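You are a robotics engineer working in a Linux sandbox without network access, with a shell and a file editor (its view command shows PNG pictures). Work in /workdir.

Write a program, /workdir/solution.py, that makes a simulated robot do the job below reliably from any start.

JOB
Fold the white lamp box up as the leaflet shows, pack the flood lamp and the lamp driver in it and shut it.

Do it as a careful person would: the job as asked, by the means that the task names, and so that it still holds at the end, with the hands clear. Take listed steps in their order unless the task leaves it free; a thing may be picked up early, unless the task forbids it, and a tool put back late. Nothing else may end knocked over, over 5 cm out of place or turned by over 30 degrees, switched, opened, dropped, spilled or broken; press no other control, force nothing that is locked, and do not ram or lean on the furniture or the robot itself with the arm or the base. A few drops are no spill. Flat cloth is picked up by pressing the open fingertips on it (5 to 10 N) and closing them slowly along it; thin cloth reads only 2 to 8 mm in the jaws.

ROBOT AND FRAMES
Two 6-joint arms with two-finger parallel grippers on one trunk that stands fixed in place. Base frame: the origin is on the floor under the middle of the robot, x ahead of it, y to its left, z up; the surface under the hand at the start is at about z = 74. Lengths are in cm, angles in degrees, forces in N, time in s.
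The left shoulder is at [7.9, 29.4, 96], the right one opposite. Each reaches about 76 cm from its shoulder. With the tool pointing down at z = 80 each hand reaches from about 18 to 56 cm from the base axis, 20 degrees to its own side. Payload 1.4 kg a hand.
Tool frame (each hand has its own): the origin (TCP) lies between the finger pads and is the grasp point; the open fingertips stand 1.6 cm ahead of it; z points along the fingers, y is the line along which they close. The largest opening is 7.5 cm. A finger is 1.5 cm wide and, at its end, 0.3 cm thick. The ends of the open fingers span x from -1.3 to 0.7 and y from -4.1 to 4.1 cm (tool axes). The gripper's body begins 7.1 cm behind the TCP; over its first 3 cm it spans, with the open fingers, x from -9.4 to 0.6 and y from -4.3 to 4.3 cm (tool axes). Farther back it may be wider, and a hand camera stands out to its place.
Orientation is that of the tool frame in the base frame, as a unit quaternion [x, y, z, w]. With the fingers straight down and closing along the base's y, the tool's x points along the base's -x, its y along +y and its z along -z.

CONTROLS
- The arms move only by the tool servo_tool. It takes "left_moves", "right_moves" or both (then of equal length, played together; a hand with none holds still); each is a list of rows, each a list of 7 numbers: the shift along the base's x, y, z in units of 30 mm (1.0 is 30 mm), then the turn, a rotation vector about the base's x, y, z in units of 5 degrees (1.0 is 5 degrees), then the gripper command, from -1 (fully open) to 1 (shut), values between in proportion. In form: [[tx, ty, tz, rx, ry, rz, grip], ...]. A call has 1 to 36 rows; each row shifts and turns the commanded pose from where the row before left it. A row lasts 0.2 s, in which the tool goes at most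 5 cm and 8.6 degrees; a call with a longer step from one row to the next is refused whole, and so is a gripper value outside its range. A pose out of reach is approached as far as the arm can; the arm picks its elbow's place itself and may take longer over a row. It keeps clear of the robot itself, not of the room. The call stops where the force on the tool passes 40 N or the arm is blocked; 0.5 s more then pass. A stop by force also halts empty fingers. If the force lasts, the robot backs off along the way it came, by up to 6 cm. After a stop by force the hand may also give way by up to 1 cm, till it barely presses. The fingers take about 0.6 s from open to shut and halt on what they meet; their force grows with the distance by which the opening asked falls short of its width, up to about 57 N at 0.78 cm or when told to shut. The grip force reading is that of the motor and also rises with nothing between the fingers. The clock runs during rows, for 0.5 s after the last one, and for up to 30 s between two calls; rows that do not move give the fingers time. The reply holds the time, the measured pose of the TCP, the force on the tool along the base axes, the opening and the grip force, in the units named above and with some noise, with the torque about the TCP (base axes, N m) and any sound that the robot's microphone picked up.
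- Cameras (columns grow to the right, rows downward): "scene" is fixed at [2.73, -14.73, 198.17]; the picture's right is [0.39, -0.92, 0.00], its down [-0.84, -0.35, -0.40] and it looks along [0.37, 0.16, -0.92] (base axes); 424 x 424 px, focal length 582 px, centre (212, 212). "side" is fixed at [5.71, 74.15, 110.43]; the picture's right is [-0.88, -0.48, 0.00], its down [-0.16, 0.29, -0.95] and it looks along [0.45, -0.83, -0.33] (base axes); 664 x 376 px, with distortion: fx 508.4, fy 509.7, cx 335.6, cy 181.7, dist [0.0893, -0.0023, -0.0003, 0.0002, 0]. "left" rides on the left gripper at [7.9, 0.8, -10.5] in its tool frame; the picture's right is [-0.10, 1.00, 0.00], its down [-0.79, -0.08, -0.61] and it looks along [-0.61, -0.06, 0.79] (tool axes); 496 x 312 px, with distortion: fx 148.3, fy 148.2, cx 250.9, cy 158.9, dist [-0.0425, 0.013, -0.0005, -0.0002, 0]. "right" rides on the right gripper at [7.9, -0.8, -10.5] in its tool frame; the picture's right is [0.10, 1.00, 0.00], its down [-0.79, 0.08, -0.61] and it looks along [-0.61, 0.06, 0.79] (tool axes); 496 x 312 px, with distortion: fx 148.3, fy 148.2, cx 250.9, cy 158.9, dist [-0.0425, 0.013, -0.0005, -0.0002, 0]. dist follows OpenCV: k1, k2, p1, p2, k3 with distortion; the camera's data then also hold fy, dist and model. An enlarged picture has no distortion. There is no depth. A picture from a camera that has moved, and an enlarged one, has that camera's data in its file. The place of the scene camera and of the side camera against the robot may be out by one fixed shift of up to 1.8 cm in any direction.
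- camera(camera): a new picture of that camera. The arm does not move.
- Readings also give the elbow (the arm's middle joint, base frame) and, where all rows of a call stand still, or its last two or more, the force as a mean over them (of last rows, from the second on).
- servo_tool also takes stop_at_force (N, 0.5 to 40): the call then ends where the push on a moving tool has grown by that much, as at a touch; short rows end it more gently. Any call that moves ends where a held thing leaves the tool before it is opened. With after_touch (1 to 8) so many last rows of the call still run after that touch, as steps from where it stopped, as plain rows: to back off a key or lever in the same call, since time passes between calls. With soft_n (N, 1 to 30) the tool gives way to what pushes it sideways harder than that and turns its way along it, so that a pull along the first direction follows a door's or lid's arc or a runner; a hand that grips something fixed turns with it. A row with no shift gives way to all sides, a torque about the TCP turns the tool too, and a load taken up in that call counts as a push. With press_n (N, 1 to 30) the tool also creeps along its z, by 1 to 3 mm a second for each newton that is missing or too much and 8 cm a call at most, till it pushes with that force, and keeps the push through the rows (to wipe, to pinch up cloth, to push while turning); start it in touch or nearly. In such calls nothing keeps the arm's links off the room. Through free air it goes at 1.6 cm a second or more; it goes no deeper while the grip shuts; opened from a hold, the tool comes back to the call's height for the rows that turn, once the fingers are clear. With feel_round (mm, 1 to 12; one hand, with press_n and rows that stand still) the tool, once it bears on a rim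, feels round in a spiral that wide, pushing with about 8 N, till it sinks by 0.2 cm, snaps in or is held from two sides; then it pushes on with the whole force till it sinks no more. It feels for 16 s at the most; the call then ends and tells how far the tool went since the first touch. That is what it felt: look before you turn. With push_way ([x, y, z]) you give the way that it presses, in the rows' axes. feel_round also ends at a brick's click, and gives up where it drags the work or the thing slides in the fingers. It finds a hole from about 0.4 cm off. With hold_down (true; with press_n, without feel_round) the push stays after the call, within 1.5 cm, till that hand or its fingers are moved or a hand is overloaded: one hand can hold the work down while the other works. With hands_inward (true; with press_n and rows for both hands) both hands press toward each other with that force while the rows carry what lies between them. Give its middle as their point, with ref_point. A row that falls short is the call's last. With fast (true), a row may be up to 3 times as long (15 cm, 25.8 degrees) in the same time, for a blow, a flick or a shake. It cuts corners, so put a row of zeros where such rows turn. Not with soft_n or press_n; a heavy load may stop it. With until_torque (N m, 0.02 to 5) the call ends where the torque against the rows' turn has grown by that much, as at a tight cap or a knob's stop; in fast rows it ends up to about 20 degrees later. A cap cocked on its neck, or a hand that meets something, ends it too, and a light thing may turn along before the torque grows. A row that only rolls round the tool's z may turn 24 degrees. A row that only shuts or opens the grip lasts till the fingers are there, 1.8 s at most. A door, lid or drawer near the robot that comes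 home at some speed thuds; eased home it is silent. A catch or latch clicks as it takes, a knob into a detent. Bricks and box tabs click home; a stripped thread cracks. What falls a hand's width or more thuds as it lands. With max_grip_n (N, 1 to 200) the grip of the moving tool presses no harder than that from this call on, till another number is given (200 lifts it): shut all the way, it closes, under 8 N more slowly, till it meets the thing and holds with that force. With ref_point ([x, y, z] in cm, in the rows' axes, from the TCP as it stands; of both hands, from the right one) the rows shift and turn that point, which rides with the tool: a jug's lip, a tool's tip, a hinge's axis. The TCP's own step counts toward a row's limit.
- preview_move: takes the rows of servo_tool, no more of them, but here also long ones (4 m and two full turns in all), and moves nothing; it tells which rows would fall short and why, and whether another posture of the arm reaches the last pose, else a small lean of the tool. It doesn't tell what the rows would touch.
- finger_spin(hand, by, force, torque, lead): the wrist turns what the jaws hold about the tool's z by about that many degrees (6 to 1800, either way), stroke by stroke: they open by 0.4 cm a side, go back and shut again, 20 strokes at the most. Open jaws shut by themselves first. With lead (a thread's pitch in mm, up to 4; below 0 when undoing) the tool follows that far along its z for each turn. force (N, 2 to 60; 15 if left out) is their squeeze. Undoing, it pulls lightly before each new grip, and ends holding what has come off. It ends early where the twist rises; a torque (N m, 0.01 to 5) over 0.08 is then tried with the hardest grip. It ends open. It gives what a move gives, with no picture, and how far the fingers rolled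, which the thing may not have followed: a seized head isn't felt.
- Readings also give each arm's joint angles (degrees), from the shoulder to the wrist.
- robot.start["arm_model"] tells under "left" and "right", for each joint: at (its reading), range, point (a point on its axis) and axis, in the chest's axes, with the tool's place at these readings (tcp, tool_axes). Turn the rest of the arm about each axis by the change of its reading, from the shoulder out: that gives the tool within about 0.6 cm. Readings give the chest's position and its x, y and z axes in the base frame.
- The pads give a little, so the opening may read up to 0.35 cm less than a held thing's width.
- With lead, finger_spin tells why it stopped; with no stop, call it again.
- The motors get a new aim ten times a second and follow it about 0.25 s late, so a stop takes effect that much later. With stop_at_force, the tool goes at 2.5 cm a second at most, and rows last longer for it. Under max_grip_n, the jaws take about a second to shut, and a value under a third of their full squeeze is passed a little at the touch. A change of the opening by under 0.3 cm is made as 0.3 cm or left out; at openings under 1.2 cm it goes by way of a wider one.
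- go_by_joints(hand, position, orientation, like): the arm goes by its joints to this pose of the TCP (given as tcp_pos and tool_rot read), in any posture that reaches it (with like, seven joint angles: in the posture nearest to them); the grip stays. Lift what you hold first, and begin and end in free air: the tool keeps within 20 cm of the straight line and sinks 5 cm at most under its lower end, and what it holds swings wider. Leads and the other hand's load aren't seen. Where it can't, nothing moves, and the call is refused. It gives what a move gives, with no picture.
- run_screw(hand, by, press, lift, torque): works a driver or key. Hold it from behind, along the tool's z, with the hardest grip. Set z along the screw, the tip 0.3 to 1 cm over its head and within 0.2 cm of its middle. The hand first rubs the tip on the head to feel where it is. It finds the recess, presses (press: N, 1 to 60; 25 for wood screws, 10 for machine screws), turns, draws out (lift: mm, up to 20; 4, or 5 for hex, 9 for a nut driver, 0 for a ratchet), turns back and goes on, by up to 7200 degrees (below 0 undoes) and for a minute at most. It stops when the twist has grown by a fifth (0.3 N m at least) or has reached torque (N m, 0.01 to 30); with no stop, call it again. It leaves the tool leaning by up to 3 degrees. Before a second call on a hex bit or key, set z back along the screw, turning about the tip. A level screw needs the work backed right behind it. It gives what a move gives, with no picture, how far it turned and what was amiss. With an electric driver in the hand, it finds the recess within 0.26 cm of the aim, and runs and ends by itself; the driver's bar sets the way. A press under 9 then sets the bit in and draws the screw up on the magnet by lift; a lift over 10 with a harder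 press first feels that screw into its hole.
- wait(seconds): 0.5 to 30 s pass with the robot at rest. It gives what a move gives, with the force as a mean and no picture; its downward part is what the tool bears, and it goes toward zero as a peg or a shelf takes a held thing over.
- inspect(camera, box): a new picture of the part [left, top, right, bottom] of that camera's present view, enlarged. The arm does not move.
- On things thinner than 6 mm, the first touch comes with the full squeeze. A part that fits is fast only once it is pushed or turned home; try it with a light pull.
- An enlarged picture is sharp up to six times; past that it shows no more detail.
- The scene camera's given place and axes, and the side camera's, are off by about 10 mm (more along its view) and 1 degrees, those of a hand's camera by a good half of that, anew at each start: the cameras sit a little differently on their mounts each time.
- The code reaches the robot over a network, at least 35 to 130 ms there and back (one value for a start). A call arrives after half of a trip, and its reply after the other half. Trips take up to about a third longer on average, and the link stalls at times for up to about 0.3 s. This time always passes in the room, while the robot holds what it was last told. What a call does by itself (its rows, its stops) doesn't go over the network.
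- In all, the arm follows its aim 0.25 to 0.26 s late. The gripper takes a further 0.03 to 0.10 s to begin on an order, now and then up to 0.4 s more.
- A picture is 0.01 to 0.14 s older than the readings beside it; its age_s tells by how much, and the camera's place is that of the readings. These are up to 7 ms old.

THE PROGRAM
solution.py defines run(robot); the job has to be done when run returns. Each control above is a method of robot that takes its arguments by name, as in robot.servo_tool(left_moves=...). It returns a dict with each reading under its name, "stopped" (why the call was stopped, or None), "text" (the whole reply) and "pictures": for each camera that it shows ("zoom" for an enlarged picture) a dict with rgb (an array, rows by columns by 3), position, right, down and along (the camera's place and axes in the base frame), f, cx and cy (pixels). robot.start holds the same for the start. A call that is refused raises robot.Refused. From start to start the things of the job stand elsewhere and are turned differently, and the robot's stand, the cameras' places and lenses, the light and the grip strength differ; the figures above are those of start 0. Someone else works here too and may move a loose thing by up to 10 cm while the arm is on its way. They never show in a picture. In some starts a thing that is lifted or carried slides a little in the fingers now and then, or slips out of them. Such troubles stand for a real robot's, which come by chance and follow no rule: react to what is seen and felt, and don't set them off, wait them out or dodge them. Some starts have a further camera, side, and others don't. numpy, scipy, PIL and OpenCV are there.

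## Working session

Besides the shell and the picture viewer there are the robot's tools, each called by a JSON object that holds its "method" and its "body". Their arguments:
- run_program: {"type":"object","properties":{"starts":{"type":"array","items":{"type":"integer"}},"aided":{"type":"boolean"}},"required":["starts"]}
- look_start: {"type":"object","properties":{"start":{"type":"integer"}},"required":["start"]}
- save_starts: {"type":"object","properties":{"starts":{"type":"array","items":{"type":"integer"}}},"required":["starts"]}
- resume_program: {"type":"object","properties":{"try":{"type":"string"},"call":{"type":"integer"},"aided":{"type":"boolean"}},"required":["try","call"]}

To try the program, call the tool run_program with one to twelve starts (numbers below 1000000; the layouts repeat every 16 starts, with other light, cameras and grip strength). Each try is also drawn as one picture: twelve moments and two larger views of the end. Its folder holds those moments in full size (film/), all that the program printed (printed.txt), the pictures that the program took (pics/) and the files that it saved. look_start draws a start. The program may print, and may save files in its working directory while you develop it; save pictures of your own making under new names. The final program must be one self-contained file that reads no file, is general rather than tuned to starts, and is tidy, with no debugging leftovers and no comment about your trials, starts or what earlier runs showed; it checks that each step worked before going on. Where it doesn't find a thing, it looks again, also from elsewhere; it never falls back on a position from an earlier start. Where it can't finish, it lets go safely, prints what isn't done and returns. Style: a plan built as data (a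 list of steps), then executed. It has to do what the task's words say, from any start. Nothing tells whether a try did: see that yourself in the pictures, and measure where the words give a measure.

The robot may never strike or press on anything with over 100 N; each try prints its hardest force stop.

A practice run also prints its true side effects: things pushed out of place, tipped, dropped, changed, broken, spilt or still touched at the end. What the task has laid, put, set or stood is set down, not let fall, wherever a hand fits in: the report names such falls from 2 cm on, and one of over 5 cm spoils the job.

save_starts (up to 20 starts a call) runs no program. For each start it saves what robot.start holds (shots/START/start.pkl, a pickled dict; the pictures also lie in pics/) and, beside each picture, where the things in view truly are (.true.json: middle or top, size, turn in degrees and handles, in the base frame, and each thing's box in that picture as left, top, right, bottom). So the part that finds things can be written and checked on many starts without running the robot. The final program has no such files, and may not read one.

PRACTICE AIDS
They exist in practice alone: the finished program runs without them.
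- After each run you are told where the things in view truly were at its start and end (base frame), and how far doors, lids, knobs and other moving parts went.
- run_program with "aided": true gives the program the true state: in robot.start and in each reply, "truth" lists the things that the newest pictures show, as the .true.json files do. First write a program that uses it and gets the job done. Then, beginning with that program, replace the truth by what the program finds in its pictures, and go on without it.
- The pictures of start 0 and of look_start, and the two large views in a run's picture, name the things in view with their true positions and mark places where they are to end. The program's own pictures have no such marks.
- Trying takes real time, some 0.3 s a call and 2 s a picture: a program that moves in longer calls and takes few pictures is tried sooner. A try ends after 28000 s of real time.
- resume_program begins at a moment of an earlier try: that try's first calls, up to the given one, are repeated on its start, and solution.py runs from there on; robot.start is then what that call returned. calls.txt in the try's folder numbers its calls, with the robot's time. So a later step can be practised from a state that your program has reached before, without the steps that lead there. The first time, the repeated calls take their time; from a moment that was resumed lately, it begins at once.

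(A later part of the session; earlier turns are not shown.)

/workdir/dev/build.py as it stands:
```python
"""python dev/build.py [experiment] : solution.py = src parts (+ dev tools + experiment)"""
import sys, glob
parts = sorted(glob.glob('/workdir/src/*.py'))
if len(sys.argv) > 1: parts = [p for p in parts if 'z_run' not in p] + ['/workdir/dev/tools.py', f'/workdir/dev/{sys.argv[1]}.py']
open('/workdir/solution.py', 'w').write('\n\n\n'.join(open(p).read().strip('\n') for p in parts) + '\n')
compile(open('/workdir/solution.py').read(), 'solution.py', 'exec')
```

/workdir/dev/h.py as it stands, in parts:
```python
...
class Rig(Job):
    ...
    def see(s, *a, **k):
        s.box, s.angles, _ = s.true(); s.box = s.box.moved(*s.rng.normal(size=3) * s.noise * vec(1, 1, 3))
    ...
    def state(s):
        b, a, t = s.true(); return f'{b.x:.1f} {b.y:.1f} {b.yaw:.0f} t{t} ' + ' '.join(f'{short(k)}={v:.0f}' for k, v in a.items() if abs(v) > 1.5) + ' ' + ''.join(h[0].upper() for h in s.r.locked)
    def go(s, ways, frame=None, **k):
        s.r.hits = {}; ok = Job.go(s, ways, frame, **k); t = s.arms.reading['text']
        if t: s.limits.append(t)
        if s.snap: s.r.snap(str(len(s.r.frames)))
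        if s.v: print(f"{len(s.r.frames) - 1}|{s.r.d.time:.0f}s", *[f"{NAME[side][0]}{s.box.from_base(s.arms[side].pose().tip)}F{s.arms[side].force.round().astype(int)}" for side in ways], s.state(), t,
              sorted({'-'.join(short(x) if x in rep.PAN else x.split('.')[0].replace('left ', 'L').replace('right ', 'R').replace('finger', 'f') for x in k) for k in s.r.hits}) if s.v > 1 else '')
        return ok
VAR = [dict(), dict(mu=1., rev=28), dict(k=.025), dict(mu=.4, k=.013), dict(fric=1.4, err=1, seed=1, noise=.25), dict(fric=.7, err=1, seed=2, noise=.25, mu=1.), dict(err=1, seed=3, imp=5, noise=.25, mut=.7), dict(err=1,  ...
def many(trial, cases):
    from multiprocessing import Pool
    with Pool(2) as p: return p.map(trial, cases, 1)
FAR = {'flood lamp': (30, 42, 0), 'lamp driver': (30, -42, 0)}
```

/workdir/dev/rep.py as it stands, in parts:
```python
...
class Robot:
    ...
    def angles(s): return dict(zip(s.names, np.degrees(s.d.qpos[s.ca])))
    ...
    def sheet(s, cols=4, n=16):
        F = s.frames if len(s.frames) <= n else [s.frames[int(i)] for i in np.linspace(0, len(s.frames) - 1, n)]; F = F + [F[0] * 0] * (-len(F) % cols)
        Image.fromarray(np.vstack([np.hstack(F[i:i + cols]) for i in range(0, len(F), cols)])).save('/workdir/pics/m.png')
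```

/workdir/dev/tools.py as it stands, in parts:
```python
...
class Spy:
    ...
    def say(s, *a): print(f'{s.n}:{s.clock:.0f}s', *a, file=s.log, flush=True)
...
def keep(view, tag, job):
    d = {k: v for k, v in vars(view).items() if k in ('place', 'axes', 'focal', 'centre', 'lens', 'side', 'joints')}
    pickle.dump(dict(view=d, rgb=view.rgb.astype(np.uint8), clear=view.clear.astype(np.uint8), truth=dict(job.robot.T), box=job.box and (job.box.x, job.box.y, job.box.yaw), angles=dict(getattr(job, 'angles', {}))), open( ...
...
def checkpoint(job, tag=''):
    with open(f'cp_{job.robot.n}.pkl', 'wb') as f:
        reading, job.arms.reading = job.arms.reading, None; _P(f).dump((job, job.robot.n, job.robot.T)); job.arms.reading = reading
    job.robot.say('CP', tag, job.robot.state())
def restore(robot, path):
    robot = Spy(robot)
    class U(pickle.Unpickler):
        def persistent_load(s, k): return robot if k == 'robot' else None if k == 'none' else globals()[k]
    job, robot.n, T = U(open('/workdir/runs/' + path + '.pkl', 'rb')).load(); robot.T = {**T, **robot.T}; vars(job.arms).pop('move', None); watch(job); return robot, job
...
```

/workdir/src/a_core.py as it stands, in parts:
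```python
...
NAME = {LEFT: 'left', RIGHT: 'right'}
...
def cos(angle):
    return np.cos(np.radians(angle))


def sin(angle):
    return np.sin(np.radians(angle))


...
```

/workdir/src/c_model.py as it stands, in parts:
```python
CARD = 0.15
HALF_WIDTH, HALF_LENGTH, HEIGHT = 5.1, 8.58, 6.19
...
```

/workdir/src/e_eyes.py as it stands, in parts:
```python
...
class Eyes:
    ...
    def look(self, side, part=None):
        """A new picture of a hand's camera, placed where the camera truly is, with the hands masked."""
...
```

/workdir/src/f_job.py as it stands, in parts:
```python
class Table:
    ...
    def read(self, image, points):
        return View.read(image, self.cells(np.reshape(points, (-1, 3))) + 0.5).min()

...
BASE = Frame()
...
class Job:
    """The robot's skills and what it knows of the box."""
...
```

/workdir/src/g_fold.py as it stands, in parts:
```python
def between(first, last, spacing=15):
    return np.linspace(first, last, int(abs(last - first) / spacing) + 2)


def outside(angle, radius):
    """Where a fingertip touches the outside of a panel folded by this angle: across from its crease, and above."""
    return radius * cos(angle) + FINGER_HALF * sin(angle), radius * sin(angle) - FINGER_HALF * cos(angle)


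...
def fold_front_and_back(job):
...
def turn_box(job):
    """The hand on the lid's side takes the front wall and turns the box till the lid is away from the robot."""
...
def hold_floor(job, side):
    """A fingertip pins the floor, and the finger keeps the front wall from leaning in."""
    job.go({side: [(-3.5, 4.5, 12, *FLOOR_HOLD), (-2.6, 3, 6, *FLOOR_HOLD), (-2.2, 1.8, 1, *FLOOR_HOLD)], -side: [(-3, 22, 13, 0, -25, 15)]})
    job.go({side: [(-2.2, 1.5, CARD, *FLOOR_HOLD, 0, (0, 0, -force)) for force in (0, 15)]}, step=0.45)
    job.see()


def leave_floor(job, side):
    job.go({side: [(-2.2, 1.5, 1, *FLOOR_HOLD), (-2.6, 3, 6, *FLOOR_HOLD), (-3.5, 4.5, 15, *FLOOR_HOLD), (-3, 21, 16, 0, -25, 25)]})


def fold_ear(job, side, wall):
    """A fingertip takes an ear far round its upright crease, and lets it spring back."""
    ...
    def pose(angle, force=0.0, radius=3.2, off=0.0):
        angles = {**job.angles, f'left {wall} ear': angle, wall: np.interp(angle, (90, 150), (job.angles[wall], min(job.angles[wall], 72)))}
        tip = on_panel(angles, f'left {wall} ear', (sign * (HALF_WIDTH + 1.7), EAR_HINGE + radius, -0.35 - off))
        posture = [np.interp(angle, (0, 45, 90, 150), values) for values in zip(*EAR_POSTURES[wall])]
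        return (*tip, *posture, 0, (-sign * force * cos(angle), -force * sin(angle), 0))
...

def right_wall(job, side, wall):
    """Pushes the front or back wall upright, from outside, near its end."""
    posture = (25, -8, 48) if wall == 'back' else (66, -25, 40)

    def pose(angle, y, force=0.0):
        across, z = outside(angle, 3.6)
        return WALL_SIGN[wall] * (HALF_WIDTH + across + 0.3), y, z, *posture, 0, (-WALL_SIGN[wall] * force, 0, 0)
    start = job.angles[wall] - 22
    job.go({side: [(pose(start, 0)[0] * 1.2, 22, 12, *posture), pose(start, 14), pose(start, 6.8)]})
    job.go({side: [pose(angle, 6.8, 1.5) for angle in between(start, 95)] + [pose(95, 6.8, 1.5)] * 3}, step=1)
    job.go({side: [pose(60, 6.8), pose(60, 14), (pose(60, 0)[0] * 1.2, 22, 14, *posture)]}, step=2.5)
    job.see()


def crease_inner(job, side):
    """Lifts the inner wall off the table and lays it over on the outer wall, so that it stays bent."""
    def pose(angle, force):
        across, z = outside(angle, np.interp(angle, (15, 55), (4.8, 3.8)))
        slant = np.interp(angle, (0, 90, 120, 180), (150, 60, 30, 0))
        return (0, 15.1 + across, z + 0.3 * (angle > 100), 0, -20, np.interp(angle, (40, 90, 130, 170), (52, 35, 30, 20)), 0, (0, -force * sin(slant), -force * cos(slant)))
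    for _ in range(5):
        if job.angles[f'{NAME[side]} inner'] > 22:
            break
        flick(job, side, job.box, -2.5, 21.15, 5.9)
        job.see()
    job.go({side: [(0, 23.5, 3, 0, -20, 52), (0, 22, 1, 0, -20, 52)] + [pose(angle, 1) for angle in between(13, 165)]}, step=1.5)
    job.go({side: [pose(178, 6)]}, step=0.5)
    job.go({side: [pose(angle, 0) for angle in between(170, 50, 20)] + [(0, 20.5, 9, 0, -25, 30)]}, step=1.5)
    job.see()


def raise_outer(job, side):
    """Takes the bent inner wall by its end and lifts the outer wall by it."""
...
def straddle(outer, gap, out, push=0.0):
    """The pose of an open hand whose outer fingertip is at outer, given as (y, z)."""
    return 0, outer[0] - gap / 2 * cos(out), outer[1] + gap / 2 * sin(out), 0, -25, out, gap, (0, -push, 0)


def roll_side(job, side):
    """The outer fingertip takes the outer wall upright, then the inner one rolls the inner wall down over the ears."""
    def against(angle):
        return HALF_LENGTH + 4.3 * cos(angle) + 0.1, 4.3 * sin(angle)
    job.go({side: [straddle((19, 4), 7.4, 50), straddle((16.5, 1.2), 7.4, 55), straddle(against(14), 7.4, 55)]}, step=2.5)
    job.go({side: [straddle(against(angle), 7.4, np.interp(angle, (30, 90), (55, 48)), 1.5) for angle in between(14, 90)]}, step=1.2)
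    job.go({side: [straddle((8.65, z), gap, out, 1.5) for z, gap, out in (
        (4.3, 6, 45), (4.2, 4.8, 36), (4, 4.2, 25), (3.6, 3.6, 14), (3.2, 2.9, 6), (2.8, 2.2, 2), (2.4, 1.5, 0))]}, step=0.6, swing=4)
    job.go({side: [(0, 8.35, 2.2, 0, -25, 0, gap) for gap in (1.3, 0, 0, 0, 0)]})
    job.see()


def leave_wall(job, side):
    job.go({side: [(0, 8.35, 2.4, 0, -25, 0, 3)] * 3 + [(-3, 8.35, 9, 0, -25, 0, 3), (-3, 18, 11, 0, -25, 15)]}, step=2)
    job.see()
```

{"method": "resume_program", "body": {"try": "021_start0", "call": 84, "aided": true}}

```text
start 0: the program ran to its end; ended at 229 s after 29 calls; force stops 0; side effects: sales box is still touched; picture: runs/027_start0/film.png
truly, at the start (base frame, cm): white lamp box middle [44.1, 5.0, 74.1], turned -27.0 degrees; flood lamp middle [42.2, 34.8, 75.2], turned 115.0 degrees; white lamp box inside top [44.3, 5.4, 74.2], turned -27.0 degrees; lamp driver middle [49.5, -24.1, 74.9], turned 42.0 degrees; white lamp box left back ear middle [38.3, 16.9, 74.1], turned to 0.0 degrees (shut 90.0, open 0.0); white lamp box left lid wing middle [42.5, 24.2, 74.1], turned to 0.0 degrees (shut 90.0, open 0.0); white lamp box left inner wall middle [27.8, 13.2, 74.1], turned to -0.0 degrees (shut 90.0, open 0.0); white lamp box left wall top middle [30.7, 11.8, 74.1], turned to -0.0 degrees (shut 90.0, open 0.0); white lamp box left outer wall middle [33.7, 10.3, 74.1], turned to -0.0 degrees (shut 90.0, open 0.0); white lamp box front wall middle [40.4, -2.3, 74.1], turned to 0.0 degrees (shut 90.0, open 0.0); white lamp box left front ear middle [31.1, 2.6, 74.1], turned to -0.0 degrees (shut 90.0, open 0.0); white lamp box back wall middle [47.8, 12.4, 74.1], turned to -0.0 degrees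 (shut 90.0, open 0.0); white lamp box lid middle [51.4, 19.6, 74.1], turned to -0.0 degrees (shut 90.0, open 0.0); white lamp box right front ear middle [50.0, -6.9, 74.1], turned to -0.0 degrees (shut 90.0, open 0.0); white lamp box tuck flap middle [54.9, 26.5, 74.1], turned to -0.0 degrees (shut 90.0, open 0.0); white lamp box right outer wall middle [54.6, -0.2, 74.1], turned to -0.0 degrees (shut 90.0, open 0.0)
truly, at the end (base frame, cm): white lamp box middle [36.5, -0.5, 74.1], turned -88.0 degrees; flood lamp middle [39.1, 35.0, 75.2], turned 179.0 degrees; white lamp box inside top [36.9, -0.5, 74.2], turned -88.0 degrees; lamp driver middle [40.1, -32.9, 74.9], turned 0.0 degrees; white lamp box front wall middle [30.5, -0.8, 77.0], turned to 72.8 degrees (shut 90.0, open 0.0); white lamp box left front ear middle [29.6, 9.7, 76.8], turned to -12.7 degrees (shut 90.0, open 0.0); white lamp box left outer wall middle [36.0, 11.1, 74.1], turned to 0.4 degrees (shut 90.0, open 0.0); white lamp box right inner wall middle [36.9, -10.7, 81.9], turned to 80.8 degrees (shut 90.0, open 0.0); white lamp box right wall top middle [37.0, -12.6, 79.5], turned to -4.8 degrees (shut 90.0, open 0.0); white lamp box back wall middle [44.4, -0.2, 75.5], turned to 25.8 degrees (shut 90.0, open 0.0); white lamp box right front ear middle [33.0, -9.0, 77.6], turned to 89.8 degrees (shut 90.0, open 0.0); white lamp box left wall top middle [35.8, 14.5, 74.1], turned to -0.1 degrees (shut 90.0, open 0.0); white lamp box right outer wall middle [36.9, -10.8, 76.7], turned to 56.9 degrees (shut 90.0, open 0.0); white lamp box left back ear middle [43.8, 10.4, 75.4], turned to -0.6 degrees (shut 90.0, open 0.0); white lamp box right back ear middle [43.8, -9.7, 77.1], turned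 to 58.7 degrees (shut 90.0, open 0.0); white lamp box left inner wall middle [35.7, 17.7, 74.2], turned to -0.0 degrees (shut 90.0, open 0.0)
truly, parts that move: white lamp box left back ear turns from 90 (shut) to 0 (open) degrees: 0 at the start, -1 to 0 on the way, -0.6 at the end; white lamp box left lid wing turns from 90 (shut) to 0 (open) degrees: 0 at the start, 0 to 0.1 on the way, 0.1 at the end; white lamp box left inner wall turns from 90 (shut) to 0 (open) degrees: -0 at the start, -0 to -0 on the way, -0 at the end; white lamp box left wall top turns from 90 (shut) to 0 (open) degrees: -0 at the start, -0.1 to -0 on the way, -0.1 at the end; white lamp box left outer wall turns from 90 (shut) to 0 (open) degrees: -0 at the start, -0 to 0.6 on the way, 0.4 at the end; white lamp box front wall turns from 90 (shut) to 0 (open) degrees: 0 at the start, 0 to 90.7 on the way, 72.8 at the end; white lamp box left front ear turns from 90 (shut) to 0 (open) degrees: -0 at the start, -12.8 to -0 on the way, -12.7 at the end; white lamp box back wall turns from 90 (shut) to 0 (open) degrees: -0 at the start, -0 to 76.3 on the way, 25.8 at the end
```

```bash
cd /workdir && cut -c1-250 runs/027_start0/log.txt | grep -v SEE; ls runs/027_start0 runs/027_start0/pics
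```

```text
85:142s   l[-2.6  2.5  0.5]e[-0.4  0.7 -0.5]F[-1  1  0] r[ -2.7 -21.8  13.2]e[0.3 0.2 0.2]F[2 1 0] box 36.4 -0.5 2 t0 front=85 back=76 tuck=3 lfe=-13 lbe=-1 rfe=-13 rbe=-1 rw=1
86:145s   TEXT left hand out of reach, approached as far as the arm can: row 8 (row 8: the arm would meet the robot's body; short by 1.6 cm and 3.0 degrees)
86:145s   l[-2.4  2.  -0. ]e[0. 0. 0.]F[ 0  0 14] box 36.4 -0.5 2 t0 front=85 back=76 tuck=3 lfe=-13 lbe=-1 rfe=-13 rbe=-1 rw=1
87:148s   r[  6.7 -11.4   0.8]e[-0.4  0.1 -0.5]F[ 2  0 -1] box 36.4 -0.5 2 t0 front=85 back=76 tuck=3 lfe=-13 lbe=-1 rfe=-13 rbe=-1 rw=1
88:155s   r[ 5.7 -5.5  3.6]e[1.6 0.1 1.4]F[ 0 -2  2] box 36.4 -0.5 2 t0 front=85 back=23 tuck=3 lfe=-13 rfe=-13 rbe=56 rw=1
89:158s   r[  3.  -14.9   5.9]e[ 0.3  0.1 -0.1]F[0 0 0] box 36.4 -0.5 2 t0 front=85 back=23 tuck=3 lfe=-13 rfe=-13 rbe=45 rw=1
90:161s   r[ -7.3 -11.    1.8]e[0.3 0.1 0.3]F[0 0 1] box 36.4 -0.5 2 t0 front=85 back=23 tuck=3 lfe=-13 rfe=-11 rbe=45 rw=1
91:167s   r[-4.8 -5.6  2.6]e[-1.2  0.2  0.3]F[-1 -1  1] box 36.4 -0.5 2 t0 front=71 back=23 tuck=3 lfe=-13 rfe=160 rbe=45 rw=1
92:170s   r[ -2.4 -14.8   5.9]e[ 0.   0.2 -0.1]F[ 0  0 -2] box 36.4 -0.5 2 t0 front=73 back=23 tuck=3 lfe=-13 rfe=90 rbe=45 rw=1
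92:170s CP ears box 36.4 -0.5 2 t0 front=73 back=23 tuck=3 lfe=-13 rfe=90 rbe=45 rw=1
93:173s   r[ -2.8 -22.6   1.1]e[-0.3 -0.1  0.1]F[0 0 0] box 36.4 -0.5 2 t0 front=73 back=23 tuck=3 lfe=-13 rfe=90 rbe=45 rw=1
94:176s   r[ -2.2 -21.1  -0.3]e[ 0.3  0.3 -0.3]F[ -1 -12   3] box 36.4 -0.5 2 t0 front=73 back=23 tuck=3 lfe=-13 rfe=90 rbe=45 rw=1
95:178s   r[ -2.2 -16.6   5.6]e[ 0.3 -0.1  0.9]F[ 0 -2  4] box 36.4 -0.5 2 t0 front=73 back=23 tuck=3 lfe=-13 rfe=90 rbe=45 rw=1 rt=8 ri=71
96:180s   r[ -2.8 -23.8   5. ]e[-0.3 -0.3 -0. ]F[-2  1  1] box 36.4 -0.5 2 t0 front=73 back=23 tuck=3 lfe=-13 rfe=90 rbe=45 rw=1 ri=33
97:185s   r[ -0.6 -12.8   2.3]e[-0.5 -1.3  0.8]F[ -5 -10  19] box 36.4 -0.5 2 t0 front=73 back=26 tuck=3 lfe=-13 rfe=90 rbe=38 rw=1 ri=135
98:186s   r[ -0.7 -12.8   2. ]e[-0.7 -1.6  1.3]F[ -7 -12  32] box 36.4 -0.5 2 t0 front=73 back=26 tuck=3 lfe=-13 rfe=90 rbe=38 rw=1 rt=-1 ri=137
99:189s   r[ -0.  -20.3   9.2]e[-0.   0.2  0.2]F[ 0  0 -2] box 36.4 -0.5 2 t0 front=73 back=25 tuck=3 lfe=-13 rfe=90 rbe=42 rw=1 rt=1 ri=74
99:189s CP creased box 36.4 -0.5 2 t0 front=73 back=25 tuck=3 lfe=-13 rfe=90 rbe=42 rw=1 rt=1 ri=74
100:193s   r[  0.2 -16.    4.3]e[ 0.2 -0.   0.2]F[ 1 -1  0] box 36.4 -0.5 2 t0 front=73 back=25 tuck=3 lfe=-13 rfe=90 rbe=42 rw=1 rt=2 ri=78
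101:197s   r[  0.2 -13.2   7.8]e[ 0.2 -0.   0.2]F[2 0 1] box 36.4 -0.6 2 t0 front=73 back=25 tuck=3 lfe=-13 rfe=90 rbe=56 rw=1 ro=32 ri=72
102:201s   r[  0.3 -19.4  13.9]e[ 0.3 -0.4 -0.1]F[2 0 0] box 36.4 -0.6 2 t0 front=73 back=25 tuck=3 lfe=-13 rfe=90 rbe=56 rw=1 ro=31 ri=72
102:201s CP raised box 36.4 -0.6 2 t0 front=73 back=25 tuck=3 lfe=-13 rfe=90 rbe=56 rw=1 ro=31 ri=72
103:205s   r[-8.  -6.6  2.8]e[-0.1  0.2  0.2]F[1 0 1] box 36.4 -0.6 2 t0 front=73 back=25 tuck=3 lfe=-13 rfe=90 rbe=56 rw=1 ro=31 ri=72
104:207s   r[-7.1 -7.   2.8]e[-1.7 -0.3 -0.8]F[-5 -1 -1] box 36.4 -0.5 2 t0 front=75 back=25 tuck=3 lfe=-13 rfe=90 rbe=56 rw=1 ro=28 ri=75
105:209s   r[ -8.4 -22.1  14.2]e[ 0.6 -0.   0.2]F[-1  0 -1] box 36.5 -0.5 2 t0 front=75 back=25 tuck=3 lfe=-13 rfe=90 rbe=56 rw=1 ro=29 ri=73
105:209s CP righted box 36.5 -0.5 2 t0 front=75 back=25 tuck=3 lfe=-13 rfe=90 rbe=56 rw=1 ro=29 ri=73
106:213s   r[ -0.2 -10.7   4.2]e[-0.2  0.   0.1]F[0 0 1] box 36.5 -0.5 2 t0 front=75 back=25 tuck=3 lfe=-13 rfe=90 rbe=56 rw=1 ro=50 rt=4 ri=102
107:215s   r[-0.2 -6.1  7. ]e[-0.2  0.1 -0. ]F[ 0  0 -1] box 36.5 -0.5 2 t0 front=75 back=25 tuck=3 lfe=-13 rfe=90 rbe=90 rw=1 ro=90 rt=1 ri=74
108:219s   r[ 0.5 -6.4  5.3]e[0.5 1.5 2.9]F[-8 -6 19] box 36.5 -0.5 2 t0 front=74 back=26 tuck=3 lfe=-13 rfe=130 rbe=103 rw=1 ro=102 rt=-12 ri=121
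109:225s   r[ 0.6 -6.8  5.3]e[0.6 1.6 3.1]F[-6 -2 22] box 36.5 -0.5 3 t0 front=74 back=26 tuck=3 lfe=-13 rfe=128 rbe=103 rw=1 ro=102 rt=-29 ri=136
109:225s CP rolled box 36.5 -0.5 3 t0 front=74 back=26 tuck=3 lfe=-13 rfe=128 rbe=103 rw=1 ro=102 rt=-29 ri=136
113:229s   r[ -2.8 -18.2  11.1]e[ 0.2 -0.2  0.1]F[ 2  0 -1] box 36.5 -0.5 2 t0 front=73 back=26 tuck=3 lfe=-13 rfe=90 rbe=59 rw=1 ro=57 rt=-5 ri=81
runs/027_start0:
calls.txt
cp_102.pkl
cp_105.pkl
cp_109.pkl
cp_92.pkl
cp_99.pkl
film
film.png
log.txt
pics
printed.txt
solution.py
v_110_left.pkl
v_111_right.pkl

runs/027_start0/pics:
110_right.json
110_right.png
144_left.json
144_left.png
145_right.json
145_right.png
146_side.json
146_side.png
```

```bash
cd /workdir && ls runs/027_start0/film; cat dev/mont.py; grep -n "" runs/027_start0/calls.txt | sed -n 85,92p | cut -c1-200; cat runs/023_start0/log.txt | grep -v SEE | sed -n 1,12p | cut -c1-220
```

```text
00_140s.png
01_148s.png
02_158s.png
03_158s.png
04_167s.png
05_178s.png
06_189s.png
07_201s.png
08_213s.png
09_213s.png
10_225s.png
11_229s.png
import sys
from PIL import Image, ImageDraw
import numpy as np
def mont(files, out, cols=3, scale=1.0, gain=1.0):
    ims=[Image.open(f).convert('RGB') for f in files]
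    ims=[i.resize((int(i.width*scale),int(i.height*scale)),Image.LANCZOS) for i in ims]
    w=max(i.width for i in ims); h=max(i.height for i in ims)
    M=Image.new('RGB',(w*cols,h*((len(ims)+cols-1)//cols)))
    for k,i in enumerate(ims):
        if gain!=1: i=Image.fromarray((255*(np.asarray(i)/255.)**(1/gain)).astype(np.uint8))
        ImageDraw.Draw(i).text((3,3),files[k].split('/')[-1][:-4],fill=(255,255,0))
        M.paste(i,(k%cols*w,k//cols*h))
    M.save(out)
if __name__=='__main__':
    mont(sys.argv[4:],'/workdir/pics/m.png',int(sys.argv[1]),float(sys.argv[2]),float(sys.argv[3]))
85:85 142.5 s servo_tool
86:86 144.7 s servo_tool
87:87 148.1 s servo_tool
88:88 155.3 s servo_tool
89:89 158.1 s servo_tool
90:90 161.1 s servo_tool
91:91 167.1 s servo_tool
92:92 169.5 s servo_tool
87:143s   r[-1.6 -2.   0.8]e[-0.4 -0.5 -0.2]F[-1  0  0] l[-2.9 20.  10.9]e[ 0.1 -0.  -0.1]F[ 0 -1  0] box 36.4 -0.5 2 t0 front=91 back=77 tuck=3 lfe=-13 lbe=-1 rfe=-13 rbe=-1 rw=1
88:145s   r[-1.5 -1.9 -0.1]e[-0.3 -0.4 -0.2]F[ 0  1 18] box 36.4 -0.5 2 t0 front=91 back=77 tuck=3 lfe=-13 lbe=-1 rfe=-13 rbe=-1 rw=1
91:148s   l[ 7.1 11.4  2. ]e[-0.1 -0.1 -0.1]F[1 0 0] box 36.4 -0.5 2 t0 front=91 back=77 tuck=3 lfe=-13 lbe=-1 rfe=-13 rbe=-1 rw=1
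92:153s   l[4.7 5.9 3.6]e[ 0.7 -0.1  0.6]F[-1  0  0] box 36.4 -0.5 2 t0 front=91 back=61 tuck=3 lfe=-13 lbe=141 rfe=-13 rbe=-1 rw=1
93:155s   l[ 3.  15.   5.8]e[ 0.1  0.  -0.2]F[0 0 0] box 36.4 -0.5 2 t0 front=91 back=61 tuck=3 lfe=-13 lbe=74 rfe=-13 rbe=-1 rw=1
96:158s   l[-7.  10.9  2.7]e[ 0.2 -0.1  0.1]F[0 0 2] box 36.4 -0.5 2 t0 front=91 back=61 tuck=3 lfe=-11 lbe=74 rfe=-13 rbe=-1 rw=1
97:162s   l[-6.3  8.   1.8]e[-3.1  1.8 -0.9]F[-4  6  2] box 36.4 -0.6 2 t0 front=94 back=61 tuck=3 lfe=31 lbe=74 lt=1 rfe=-13 rbe=-1 rw=1
98:165s   l[-2.2 14.9  5.9]e[ 0.1 -0.1 -0.1]F[ 0  0 -1] box 36.5 -0.6 2 t0 front=91 back=61 tuck=3 lfe=13 lbe=74 lt=1 rfe=-13 rbe=-1 rw=1
101:168s   r[-4.2 -4.  11.4]e[0.3 0.5 0.4]F[0 1 0] l[-3.1 22.2 13.1]e[-0.1  0.2  0.1]F[1 0 0] box 36.5 -0.6 2 t0 front=91 back=61 tuck=3 lfe=13 lbe=74 lt=1 rfe=-13 rbe=-1 rw=1
102:171s   l[-1.8  1.9  0.7]e[-0.6  0.4 -0.3]F[0 0 1] r[ -2.7 -19.9  11.3]e[0.3 0.1 0.3]F[2 1 0] box 36.5 -0.6 2 t0 front=91 back=61 tuck=3 lfe=13 lbe=74 lt=1 rfe=-13 rbe=-1 rw=1
103:173s   l[-1.6  1.8 -0.1]e[-0.4  0.3 -0.3]F[ 0  0 18] box 36.5 -0.6 2 t0 front=91 back=61 tuck=3 lfe=13 lbe=74 lt=1 rfe=-13 rbe=-1 rw=1
106:176s   r[  7.3 -11.3   1. ]e[-0.4  0.1 -0.5]F[2 1 0] box 36.5 -0.6 2 t0 front=91 back=61 tuck=3 lfe=13 lbe=74 lt=1 rfe=-13 rw=1
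```

View /workdir/runs/027_start0/film.png

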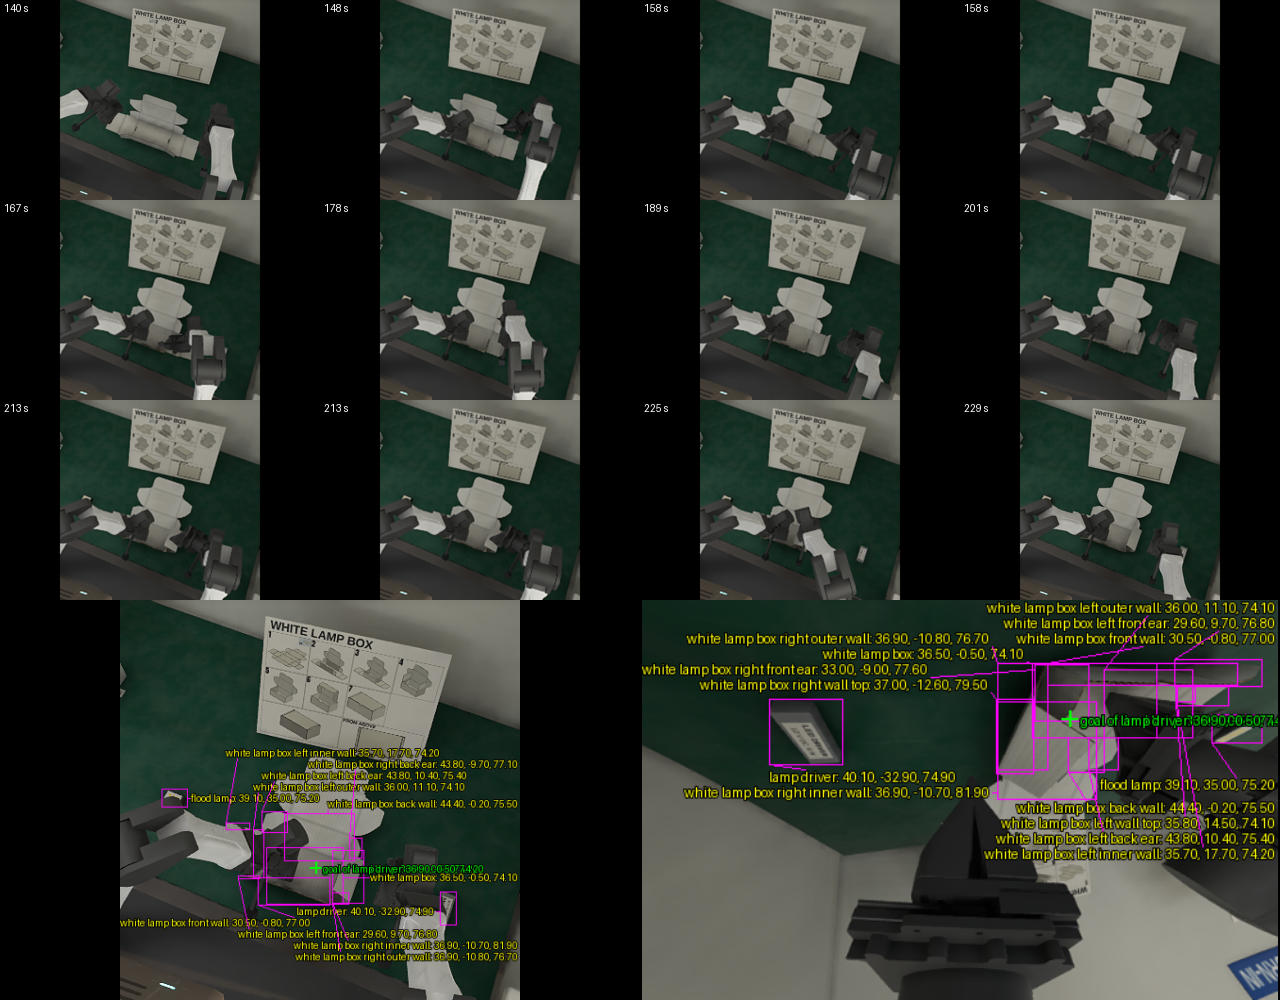

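```bash
cd /workdir
python - <<'E'
import re
p='/workdir/src/g_fold.py'; s=open(p).read()
s=s.replace("sign * (HALF_WIDTH + 1.7)","sign * (HALF_WIDTH + 2.5)")
a=s.index('def right_wall'); b=s.index('def crease_inner')
s=s[:a]+'''def right_front(job, side):
    """Pushes the front wall upright, from outside, near its end."""
    posture = (66, -25, 40)

    def pose(angle, y, force=0.0):
        across, z = outside(angle, 3.6)
        return -HALF_WIDTH - across - 0.3, y, z, *posture, 0, (force, 0, 0)
    start = job.angles['front'] - 22
    job.go({side: [(-9, 20, 10, *posture), pose(start, 13), pose(start, 6.8)]})
    job.go({side: [pose(angle, 6.8, 1.5) for angle in between(start, 95)] + [pose(95, 6.8, 1.5)] * 3}, step=1)
    job.go({side: [pose(60, 6.8), pose(60, 13), (-7, 20, 12, 30, -25, 30)]}, step=2.5)
    job.see()


def right_back(job, side):
    """Pushes the back wall upright by the lid's wing."""
    def pose(angle, y):
        return HALF_WIDTH + 11 * cos(angle) + 0.7, y, 11 * sin(angle), 0, -15, 50
    start = job.angles['back'] + min(job.angles['lid'], 0) - 12
    job.go({side: [(3, 21, 13, 0, -15, 45), pose(start, 17), pose(start, 9.6)]})
    job.go({side: [pose(angle, 9.6) for angle in between(start, 104)] + [pose(104, 9.6)] * 2}, step=1.2)
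    job.go({side: [pose(78, 9.6), pose(78, 17), (3, 21, 11, 0, -15, 45)]}, step=2.5)
    job.see()


'''+s[b:]
open(p,'w').write(s)
E
cat > /tmp/r5.py <<'E'
exec(open('/workdir/dev/h.py').read())
A={'front':91,'back':91,'lid':1,'left front ear':-9,'right front ear':-9}
def trial(P,v=0):
    g=Rig(v,yaw=0,x=38,y=0,snap=v,angles=A,**{**P,**FAR}); g.r.VIEW=dict(az=175,el=25,at=(0,0,6),half=22); g.go({1:[(32,22,12)],-1:[(32,22,12)]},BASE)
    g.v=0; hold_floor(g,-1); fold_ear(g,1,'back'); fold_ear(g,1,'front'); leave_floor(g,-1)
    hold_floor(g,1); fold_ear(g,-1,'back'); fold_ear(g,-1,'front'); a=g.state(); g.v=v; right_back(g,-1); right_front(g,-1); b=g.state(); g.v=0; crease_inner(g,-1); raise_outer(g,-1); g.v=v
    roll_side(g,-1); c=g.state(); leave_wall(g,-1)
    return g if v else (a,'\n   ',b,'\n   ',c,round(g.r.d.time),g.limits[:1])
if len(sys.argv)>1:
    for r in many(trial,VAR): print(*r)
else: trial({},2).r.sheet(4,12)
E
time python /tmp/r5.py 2>&1 | cut -c1-260 | tail -12
```

```text
0|1s l[-6.1 22.  12.1]F[0 0 0] r[ -6.1 -22.   12.1]F[0 0 0] 38.0 0.0 0 t0 front=91 back=91 lfe=-9 rfe=-9   []
18|64s r[ 9.8 -9.6 10.7]F[0 0 0] 38.0 -0.0 0 t0 front=73 back=81 lfe=86 lbe=83 rfe=87 rbe=83   ['box-Lf1']
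19|67s r[ 4.3 -9.8 10.9]F[2 0 0] 38.0 -0.0 -0 t0 front=73 back=92 lid=6 lfe=86 lbe=83 rfe=87 rbe=83 rw=18   ['Lf1-lid', 'Rf1-rlw', 'box-Lf1']
20|69s r[  3.1 -20.9  11. ]F[0 0 0] 38.0 -0.0 -0 t0 front=73 back=86 lid=6 lfe=86 lbe=83 rfe=87 rbe=83 rw=9   ['Lf1-lid', 'Rf1-rlw', 'box-Lf1']
21|72s r[-8.  -6.8  2.6]F[0 0 0] 38.0 -0.1 -0 t0 front=73 back=83 lid=4 lfe=86 lbe=83 rfe=87 rbe=83 rw=9   ['box-Lf1']
22|74s r[-6.  -6.7  3.5]F[-3  0  2] 38.0 -0.0 0 t0 front=87 back=82 lid=4 lfe=86 lbe=83 rfe=87 rbe=83 rw=9   ['box-Lf1', 'fw-Lslide1', 'fw-Rf1']
23|76s r[ -6.9 -19.9  12. ]F[0 0 0] 38.1 -0.0 0 t0 front=87 back=81 lid=3 lfe=86 lbe=83 rfe=87 rbe=83 rw=9   ['box-Lf1', 'fw-Lslide1', 'fw-Rf1']
38|116s r[ -0.2 -10.7   4.3]F[-1 -1  1] 38.0 0.3 -0 t0 front=86 back=82 lid=-3 lfe=86 lbe=83 rfe=86 rbe=83 ro=45 rt=11 ri=100 rw=14   ['Rf1-riw', 'box-Lf1']
39|118s r[ 0.1 -6.4  7.1]F[-1 -3  2] 38.1 0.3 -0 t0 front=86 back=81 lid=-3 lfe=86 lbe=83 rfe=89 rbe=88 ro=87 rt=7 ri=85 rw=14   ['Rf-1-row', 'Rf-1-rwt', 'Rf1-riw', 'box-Lf1']
40|122s r[ 1.4 -7.5  4.1]F[-1 -2  9] 38.4 0.6 2 t0 front=86 back=74 lid=-6 lfe=86 lbe=83 rfe=90 rbe=91 ro=91 rt=19 ri=137 rw=18   ['Rf-1-rlw', 'Rf-1-row', 'Rf-1-rwt', 'Rf1-riw', 'box-Lf1']
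41|123s r[ 1.4 -8.1  3.9]F[-2 -5 16] 38.4 0.6 2 t0 front=86 back=74 lid=-6 lfe=86 lbe=83 rfe=90 rbe=90 ro=91 rt=19 ri=160 rw=18   ['Rf-1-row', 'Rf-1-rwt', 'Rf1-riw', 'Rf1-rwt', 'box-Lf1']
42|126s r[ -3.  -18.1  10.9]F[0 0 0] 38.4 0.6 2 t0 front=86 back=76 lid=-5 lfe=86 lbe=83 rfe=87 rbe=83 ro=41 rt=9 ri=90 rw=18   ['Rf-1-riw', 'Rf-1-row', 'Rf-1-rwt', 'Rf1-riw', 'box-Lf1']
real	0m30.458s
user	0m30.128s
sys	0m0.263s
```

```bash
cd /workdir && python - <<'E'
p='/workdir/src/g_fold.py'; s=open(p).read()
s=s.replace("return 0, outer[0] - gap / 2 * cos(out), outer[1] + gap / 2 * sin(out), 0, -25, out, gap, (0, -push, 0)","return -0.5, outer[0] - gap / 2 * cos(out), outer[1] + gap / 2 * sin(out), 0, -32, out, gap, (0, -push, 0)")
s=s.replace("""(4.3, 6, 45), (4.2, 4.8, 36), (4, 4.2, 25), (3.6, 3.6, 14), (3.2, 2.9, 6), (2.8, 2.2, 2), (2.4, 1.5, 0))]}, step=0.6, swing=4)
    job.go({side: [(0, 8.35, 2.2, 0, -25, 0, gap) for gap in (1.3, 0, 0, 0, 0)]})""","""(4.3, 6, 45), (4, 5, 36), (3.6, 4.5, 25), (3, 4, 14), (2.4, 3.4, 6), (2.2, 2.8, 2), (2.2, 2.1, 0), (2.2, 1.4, 0))]}, step=0.6, swing=4)
    job.go({side: [(-0.5, 8.35, 2.2, 0, -32, 0, gap) for gap in (1.3, 0, 0, 0, 0)]})""")
s=s.replace("[(0, 8.35, 2.4, 0, -25, 0, 3)] * 3 + [(-3, 8.35, 9, 0, -25, 0, 3)","[(-0.5, 8.35, 2.4, 0, -32, 0, 3)] * 3 + [(-3, 8.35, 9, 0, -25, 0, 3)")
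open(p,'w').write(s)
E
python /tmp/r5.py 2>&1 | cut -c1-260 | tail -4
cat > dev/e21.py <<'E'
Job.see = true_see
def run(robot):
    robot, g = restore(robot, '021_start0/cp_60'); g.see(); say = robot.say
    fold_front_and_back(g); checkpoint(g, 'walls'); turn_box(g); checkpoint(g, 'turned')
    hold_floor(g,-1); fold_ear(g,1,'back'); fold_ear(g,1,'front'); leave_floor(g,-1); checkpoint(g, 'left ears')
    hold_floor(g,1); fold_ear(g,-1,'back'); fold_ear(g,-1,'front'); checkpoint(g, 'ears')
    right_back(g,-1); right_front(g,-1); checkpoint(g, 'righted')
    crease_inner(g,-1); checkpoint(g, 'creased')
    raise_outer(g,-1); checkpoint(g, 'raised')
    roll_side(g,-1); checkpoint(g, 'rolled')
    for side in NAME: keep(g.eyes.look(side), NAME[side], g)
    leave_wall(g,-1)
E
python dev/build.py e21
```

```text
39|118s r[-0.3 -6.4  7.1]F[-1 -3  2] 38.1 0.3 -0 t0 front=86 back=81 lid=-3 lfe=86 lbe=83 rfe=89 rbe=88 ro=88 rt=7 ri=85 rw=14   ['Rf-1-row', 'Rf-1-rwt', 'Rf1-riw', 'box-Lf1']
40|122s r[ 1.  -7.7  3.6]F[-2 -2  7] 38.2 0.5 1 t0 front=86 back=81 lid=-2 lfe=86 lbe=83 rfe=90 rbe=90 ro=91 rt=19 ri=142 rw=14   ['Rf-1-row', 'Rf1-riw', 'box-Lf1']
41|123s r[ 0.9 -8.2  3.5]F[ -3 -18  11] 38.2 0.5 0 t0 front=86 back=81 lid=-2 lfe=86 lbe=83 rfe=90 rbe=89 ro=91 rt=18 ri=161 rw=14   ['Rf-1-row', 'Rf-1-rwt', 'Rf1-rfe', 'Rf1-riw', 'Rf1-rwt', 'box-Lf1', 'rbe-Rf1']
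42|126s r[ -3.  -18.1  10.9]F[0 0 0] 38.1 0.5 0 t0 front=86 back=82 lid=-2 lfe=86 lbe=83 rfe=87 rbe=83 ro=41 rt=10 ri=91 rw=14   ['Rf-1-row', 'Rf-1-rwt', 'Rf1-riw', 'box-Lf1']
```

{"method": "resume_program", "body": {"try": "021_start0", "call": 60, "aided": true}}

```text
start 0: the program ran to its end; ended at 270 s after 59 calls; force stops 0; side effects: sales box is still touched; sales box right inner is still touched; picture: runs/028_start0/film.png
truly, at the start (base frame, cm): white lamp box middle [44.1, 5.0, 74.1], turned -27.0 degrees; flood lamp middle [42.2, 34.8, 75.2], turned 115.0 degrees; white lamp box inside top [44.3, 5.4, 74.2], turned -27.0 degrees; lamp driver middle [49.5, -24.1, 74.9], turned 42.0 degrees; white lamp box left back ear middle [38.3, 16.9, 74.1], turned to 0.0 degrees (shut 90.0, open 0.0); white lamp box left lid wing middle [42.5, 24.2, 74.1], turned to 0.0 degrees (shut 90.0, open 0.0); white lamp box left inner wall middle [27.8, 13.2, 74.1], turned to -0.0 degrees (shut 90.0, open 0.0); white lamp box left wall top middle [30.7, 11.8, 74.1], turned to -0.0 degrees (shut 90.0, open 0.0); white lamp box left outer wall middle [33.7, 10.3, 74.1], turned to -0.0 degrees (shut 90.0, open 0.0); white lamp box front wall middle [40.4, -2.3, 74.1], turned to 0.0 degrees (shut 90.0, open 0.0); white lamp box left front ear middle [31.1, 2.6, 74.1], turned to -0.0 degrees (shut 90.0, open 0.0); white lamp box back wall middle [47.8, 12.4, 74.1], turned to -0.0 degrees (shut 90.0, open 0.0); white lamp box lid middle [51.4, 19.6, 74.1], turned to -0.0 degrees (shut 90.0, open 0.0); white lamp box right front ear middle [50.0, -6.9, 74.1], turned to -0.0 degrees (shut 90.0, open 0.0); white lamp box tuck flap middle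 [54.9, 26.5, 74.1], turned to -0.0 degrees (shut 90.0, open 0.0); white lamp box right outer wall middle [54.6, -0.2, 74.1], turned to -0.0 degrees (shut 90.0, open 0.0)
truly, at the end (base frame, cm): white lamp box middle [37.4, -0.2, 74.1], turned -88.0 degrees; flood lamp middle [39.1, 35.0, 75.2], turned 179.0 degrees; white lamp box inside top [37.8, -0.2, 74.2], turned -88.0 degrees; lamp driver middle [40.1, -32.9, 74.9], turned 0.0 degrees; white lamp box right inner wall middle [37.6, -7.0, 78.1], turned to 114.6 degrees (shut 90.0, open 0.0); white lamp box right outer wall middle [37.7, -8.8, 77.2], turned to 89.6 degrees (shut 90.0, open 0.0); white lamp box right wall top middle [37.7, -8.7, 80.5], turned to 35.0 degrees (shut 90.0, open 0.0); white lamp box right front ear middle [34.7, -8.7, 77.1], turned to 89.4 degrees (shut 90.0, open 0.0); white lamp box front wall middle [32.2, -0.4, 77.2], turned to 88.1 degrees (shut 90.0, open 0.0); white lamp box right back ear middle [41.3, -8.5, 77.5], turned to 89.3 degrees (shut 90.0, open 0.0); white lamp box left front ear middle [34.2, 8.1, 77.1], turned to 88.6 degrees (shut 90.0, open 0.0); white lamp box left back ear middle [40.8, 8.1, 77.5], turned to 93.8 degrees (shut 90.0, open 0.0); white lamp box back wall middle [43.3, -0.1, 77.1], turned to 75.1 degrees (shut 90.0, open 0.0); white lamp box left outer wall middle [37.0, 11.5, 74.1], turned to 0.1 degrees (shut 90.0, open 0.0); white lamp box right lid wing middle [45.7, -10.0, 85.0], turned to 2.2 degrees (shut 90.0, open 0.0); white lamp box lid middle [45.5, 0.0, 84.9], turned to -1.3 degrees (shut 90.0, open 0.0)
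truly, parts that move: white lamp box left back ear turns from 90 (shut) to 0 (open) degrees: 0 at the start, -26 to 166.8 on the way, 93.8 at the end; white lamp box left lid wing turns from 90 (shut) to 0 (open) degrees: 0 at the start, 0 to 0.1 on the way, 0.1 at the end; white lamp box left inner wall turns from 90 (shut) to 0 (open) degrees: -0 at the start, -0 to -0 on the way, -0 at the end; white lamp box left wall top turns from 90 (shut) to 0 (open) degrees: -0 at the start, -0.1 to -0 on the way, -0 at the end; white lamp box left outer wall turns from 90 (shut) to 0 (open) degrees: -0 at the start, -0 to 0.7 on the way, 0.1 at the end; white lamp box front wall turns from 90 (shut) to 0 (open) degrees: 0 at the start, -0.1 to 153.5 on the way, 88.1 at the end; white lamp box left front ear turns from 90 (shut) to 0 (open) degrees: -0 at the start, -28.2 to 158.9 on the way, 88.6 at the end; white lamp box back wall turns from 90 (shut) to 0 (open) degrees: -0 at the start, -0 to 151.6 on the way, 75.1 at the end
```

```bash
cd /workdir && cat > dev/lg.py <<'E'
"""python dev/lg.py RUN [first [last]] : the log, with only the changed parts of the state"""
import sys, re, glob
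run = sys.argv[1]; path = glob.glob(f'/workdir/runs/{run}*/log.txt')[0]; lo = int(sys.argv[2]) if len(sys.argv) > 2 else 0; hi = int(sys.argv[3]) if len(sys.argv) > 3 else 9999; last = {}; lastbox = ''
for l in open(path):
    m = re.match(r'(\d+):', l); n = int(m[1]) if m else lo
    if ' SEE box' in l or not lo <= n <= hi: continue
    m = re.search(r'box (\S+ \S+ \S+ t\S+) (.*)', l)
    if m:
        now = dict(re.findall(r'(\w+)=(-?\d+)', m[2])); ch = {k: now.get(k, '0') for k in {**last, **now} if abs(int(now.get(k, 0)) - int(last.get(k, 0))) > 1}
        last.update(ch); l = l[:m.start()] + (f'box {m[1]} ' if m[1] != lastbox else '') + ' '.join(f'{k}={v}' for k, v in ch.items()); lastbox = m[1]
    l = re.sub(r'\[\s+', '[', re.sub(r'\s+', ' ', l)); l = re.sub(r'e\[-?0\.[0-4]? ?-?0\.[0-4]? ?-?0\.[0-4]? ?\]', '', l); l = re.sub(r'F\[-?[012] -?[012] -?[012]\]', '', l)
    print(l[:260])
E
python dev/lg.py 028
```

```text
61:88s l[2.9 0.1 18.9] r[-15.3 -2.2 9.1] box 35.7 -2.8 88 t0 back=43 tuck=4
62:90s l[1.7 -0.1 0.9] r[-15.3 -2.2 9.1] 
63:92s l[1.8 -0.3 -0.2]F[0 -1 16] 
64:93s r[-12.6 -2.5 1.1] 
65:96s r[-11. -2.8 -0.3]e[0.3 0.6 -0.3]F[-1 -11 5] 
66:99s r[-6.6 -2.8 5.7]e[0.3 -0.3 0.7]F[-1 -3 2] box 35.7 -2.7 88 t0 front=76
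67:101s r[-13.9 -2.5 4.7] front=36
68:105s r[-3. 0.4 1.6]e[-0.4 -1.1 -1. ]F[-2 -5 3] front=138
69:106s r[-3. 0.5 1.1]e[-0.5 -1.3 -1.2]F[-1 -7 16] front=147 lfe=-16 rfe=-16
70:111s l[13. 0.5 2.8]e[-0.5 0.1 -0.2] front=153 lfe=-28 rfe=-28
71:114s l[2.3 0.1 2.7] back=135
72:118s r[-21.6 -0.1 10.1]e[0.1 0.5 0.1] box 35.7 -2.3 89 t0 back=138 front=91 lfe=-13 rfe=-13
73:119s l[2. 0.1 2. ]e[-0.1 0.9 0.3]F[-3 8 10] back=146 lbe=-7 rbe=-7
75:133s l[21.7 0.1 11.7] box 35.7 -2.7 89 t0 back=90 front=82 lbe=-11 rbe=-11
75:133s CP walls 
76:137s l[-5. 3.3 7.9]e[-0.5 0.3 -0.1] r[-21.4 3.6 16. ] 
77:140s l[-5.6 2.9 4.1]F[-1 0 4] box 35.8 -3.3 88 t0 back=87 front=90
78:146s l[5.2 3.2 8.9] box 37.4 -0.2 2 t0 
79:149s l[18.7 4. 13. ] 
79:149s CP turned 
80:151s r[-2.1 -2.2 1.1] l[-2.7 22. 13.1] 
81:153s r[-2.4 -2. -0.1]e[-0.2 -0.5 -0.2]F[1 1 16] 
82:157s l[6.9 11.3 1.6]e[-0.5 0.1 -0.9] 
83:164s l[5.7 5.4 4.1]e[1.3 -0.1 1.2] back=67 lbe=167
84:167s l[2.3 14.9 5.7] lbe=94
85:170s l[-7.1 11. 2.7] 
86:176s l[-5. 5.8 3.2]e[-1.1 -0.1 0.1] front=71 lfe=159
87:178s l[-2.2 15. 5.8] front=73 lfe=89
88:181s r[-2.8 -21.2 16. ] 
88:181s CP left ears 
89:184s l[-2.6 2.4 0.6]e[-0.4 0.6 -0.4] r[-2.6 -22.1 13.1] 
90:187s l[-2.4 2. -0.1]e[-0.2 0.5 -0.2]F[-1 1 17] 
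91:190s r[7.7 -11.2 1.1]e[-0.3 0. -0.5] 
92:197s r[5.9 -5.5 4.4]e[1.3 0.1 1.4] back=51 rbe=148
93:200s r[3.6 -15.1 5.9] back=66 rbe=83
94:203s r[-7.7 -11.1 1.9] front=75 rfe=-9
95:209s r[-5.2 -5.7 3.3]e[-1.3 0.1 0.2] front=66 rfe=155
96:211s r[-3. -15. 5.9] front=73 rfe=87
96:211s CP ears 
97:215s r[12.4 -9.5 9.2] back=68
98:219s r[4.1 -9.9 10.7]e[1. -0.3 0. ]F[3 -1 1] back=92 lid=5 rw=17
99:221s r[3. -20.8 10.9] lid=1 rw=4
100:224s r[-8. -6.6 2.8] 
101:226s r[-6.1 -6.8 3.4]e[-0.7 -0. -0.2]F[-4 -2 1] back=90 front=89
102:229s r[-6.8 -19.9 12. ] 
102:229s CP righted 
103:232s r[-2.6 -22.7 1.2] 
104:234s r[-2.1 -21.1 -0.3]F[-1 -11 3] 
105:237s r[-2.1 -16.5 5.6]e[0.4 -0.1 0.9]F[-1 -3 3] rt=9 ri=71
106:239s r[-2.8 -23.7 5.1] rt=0 ri=33
107:244s r[0.6 -12.2 2.1]e[0.7 -0.7 0.6]F[-1 -4 4] back=87 rt=8 ri=138
108:245s r[1.4 -12.3 1.3]e[1.4 -0.9 0.6]F[1 -1 4] back=76 rw=2 ri=149
109:248s r[0.1 -20.4 9.2] lid=-1 ri=79
109:248s CP creased 
110:252s r[0.2 -15.5 4.3] 
111:256s r[0.3 -13.1 8. ]e[0.3 0.1 0.5] rt=6 ri=63 ro=35
112:260s r[0.3 -19.6 13.8]e[0.3 -0.5 -0.2] ro=31
112:260s CP raised 
113:262s r[-0.6 -10.7 4.3]F[-1 0 3] rt=11 ri=100 ro=44
114:264s r[-0.6 -6.2 7.2] rfe=90 rbe=90 rt=8 ri=78 ro=90
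115:268s TEXT stopped in row 16 (right hand): the held thing left the tool; the commanded pose is now the measured one 
115:268s r[0.3 -7.8 3.2] rt=41 ri=122
116:269s TEXT right hand out of reach, approached as far as the arm can: row 1 (row 1: the arm would meet the other arm; short by 1.9 cm and 3.0 degrees) 
116:269s r[0.3 -7.9 3.2] rt=43
116:269s CP rolled 
119:270s TEXT right hand out of reach, approached as far as the arm can: row 1 (row 1: the arm would meet the other arm; short by 2.6 cm and 5.0 degrees) 
119:270s r[0.5 -7.7 3.3] rt=35 ri=115
```

```bash
cd /workdir && cat > dev/e22.py <<'E'
Job.see = true_see
def run(robot):
    robot, g = restore(robot, '028_start0/cp_116'); g.see(); say = robot.say
    g.go({1: [(-2.2, 1.5, CARD, 0, -22, 32, 0, (0, 0, -15))]}, swing=3)
    g.go({-1: [(-0.5, 8.35, 3, 0, -32, 0, gap) for gap in (1.3, 0, 0, 0, 0)]}); g.see(); say('gap', g.arms[-1].gap, g.arms.reading['right_finger_force']); checkpoint(g, 'pinched')
    keep(g.eyes.look(-1), 'a', g)
    g.go({-1: [(-0.5, 8.35, 3, 0, -32, 0, 0, (0, 0, -f)) for f in (5, 10, 15, 20)]}, step=.3); g.see(); say('gap', g.arms[-1].gap)
    g.go({-1: [(-0.5, 8.35, 3, 0, -32, 0, 0)]}); g.see()
    leave_wall(g,-1); checkpoint(g, 'left')
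    g.go({-1: [(-1, 14, 10, 0, -25, 25, 7)]})
    keep(g.eyes.look(-1), 'b', g); keep(g.eyes.look(1), 'b', g)
E
python dev/build.py e22
```

```text
(no output)
```

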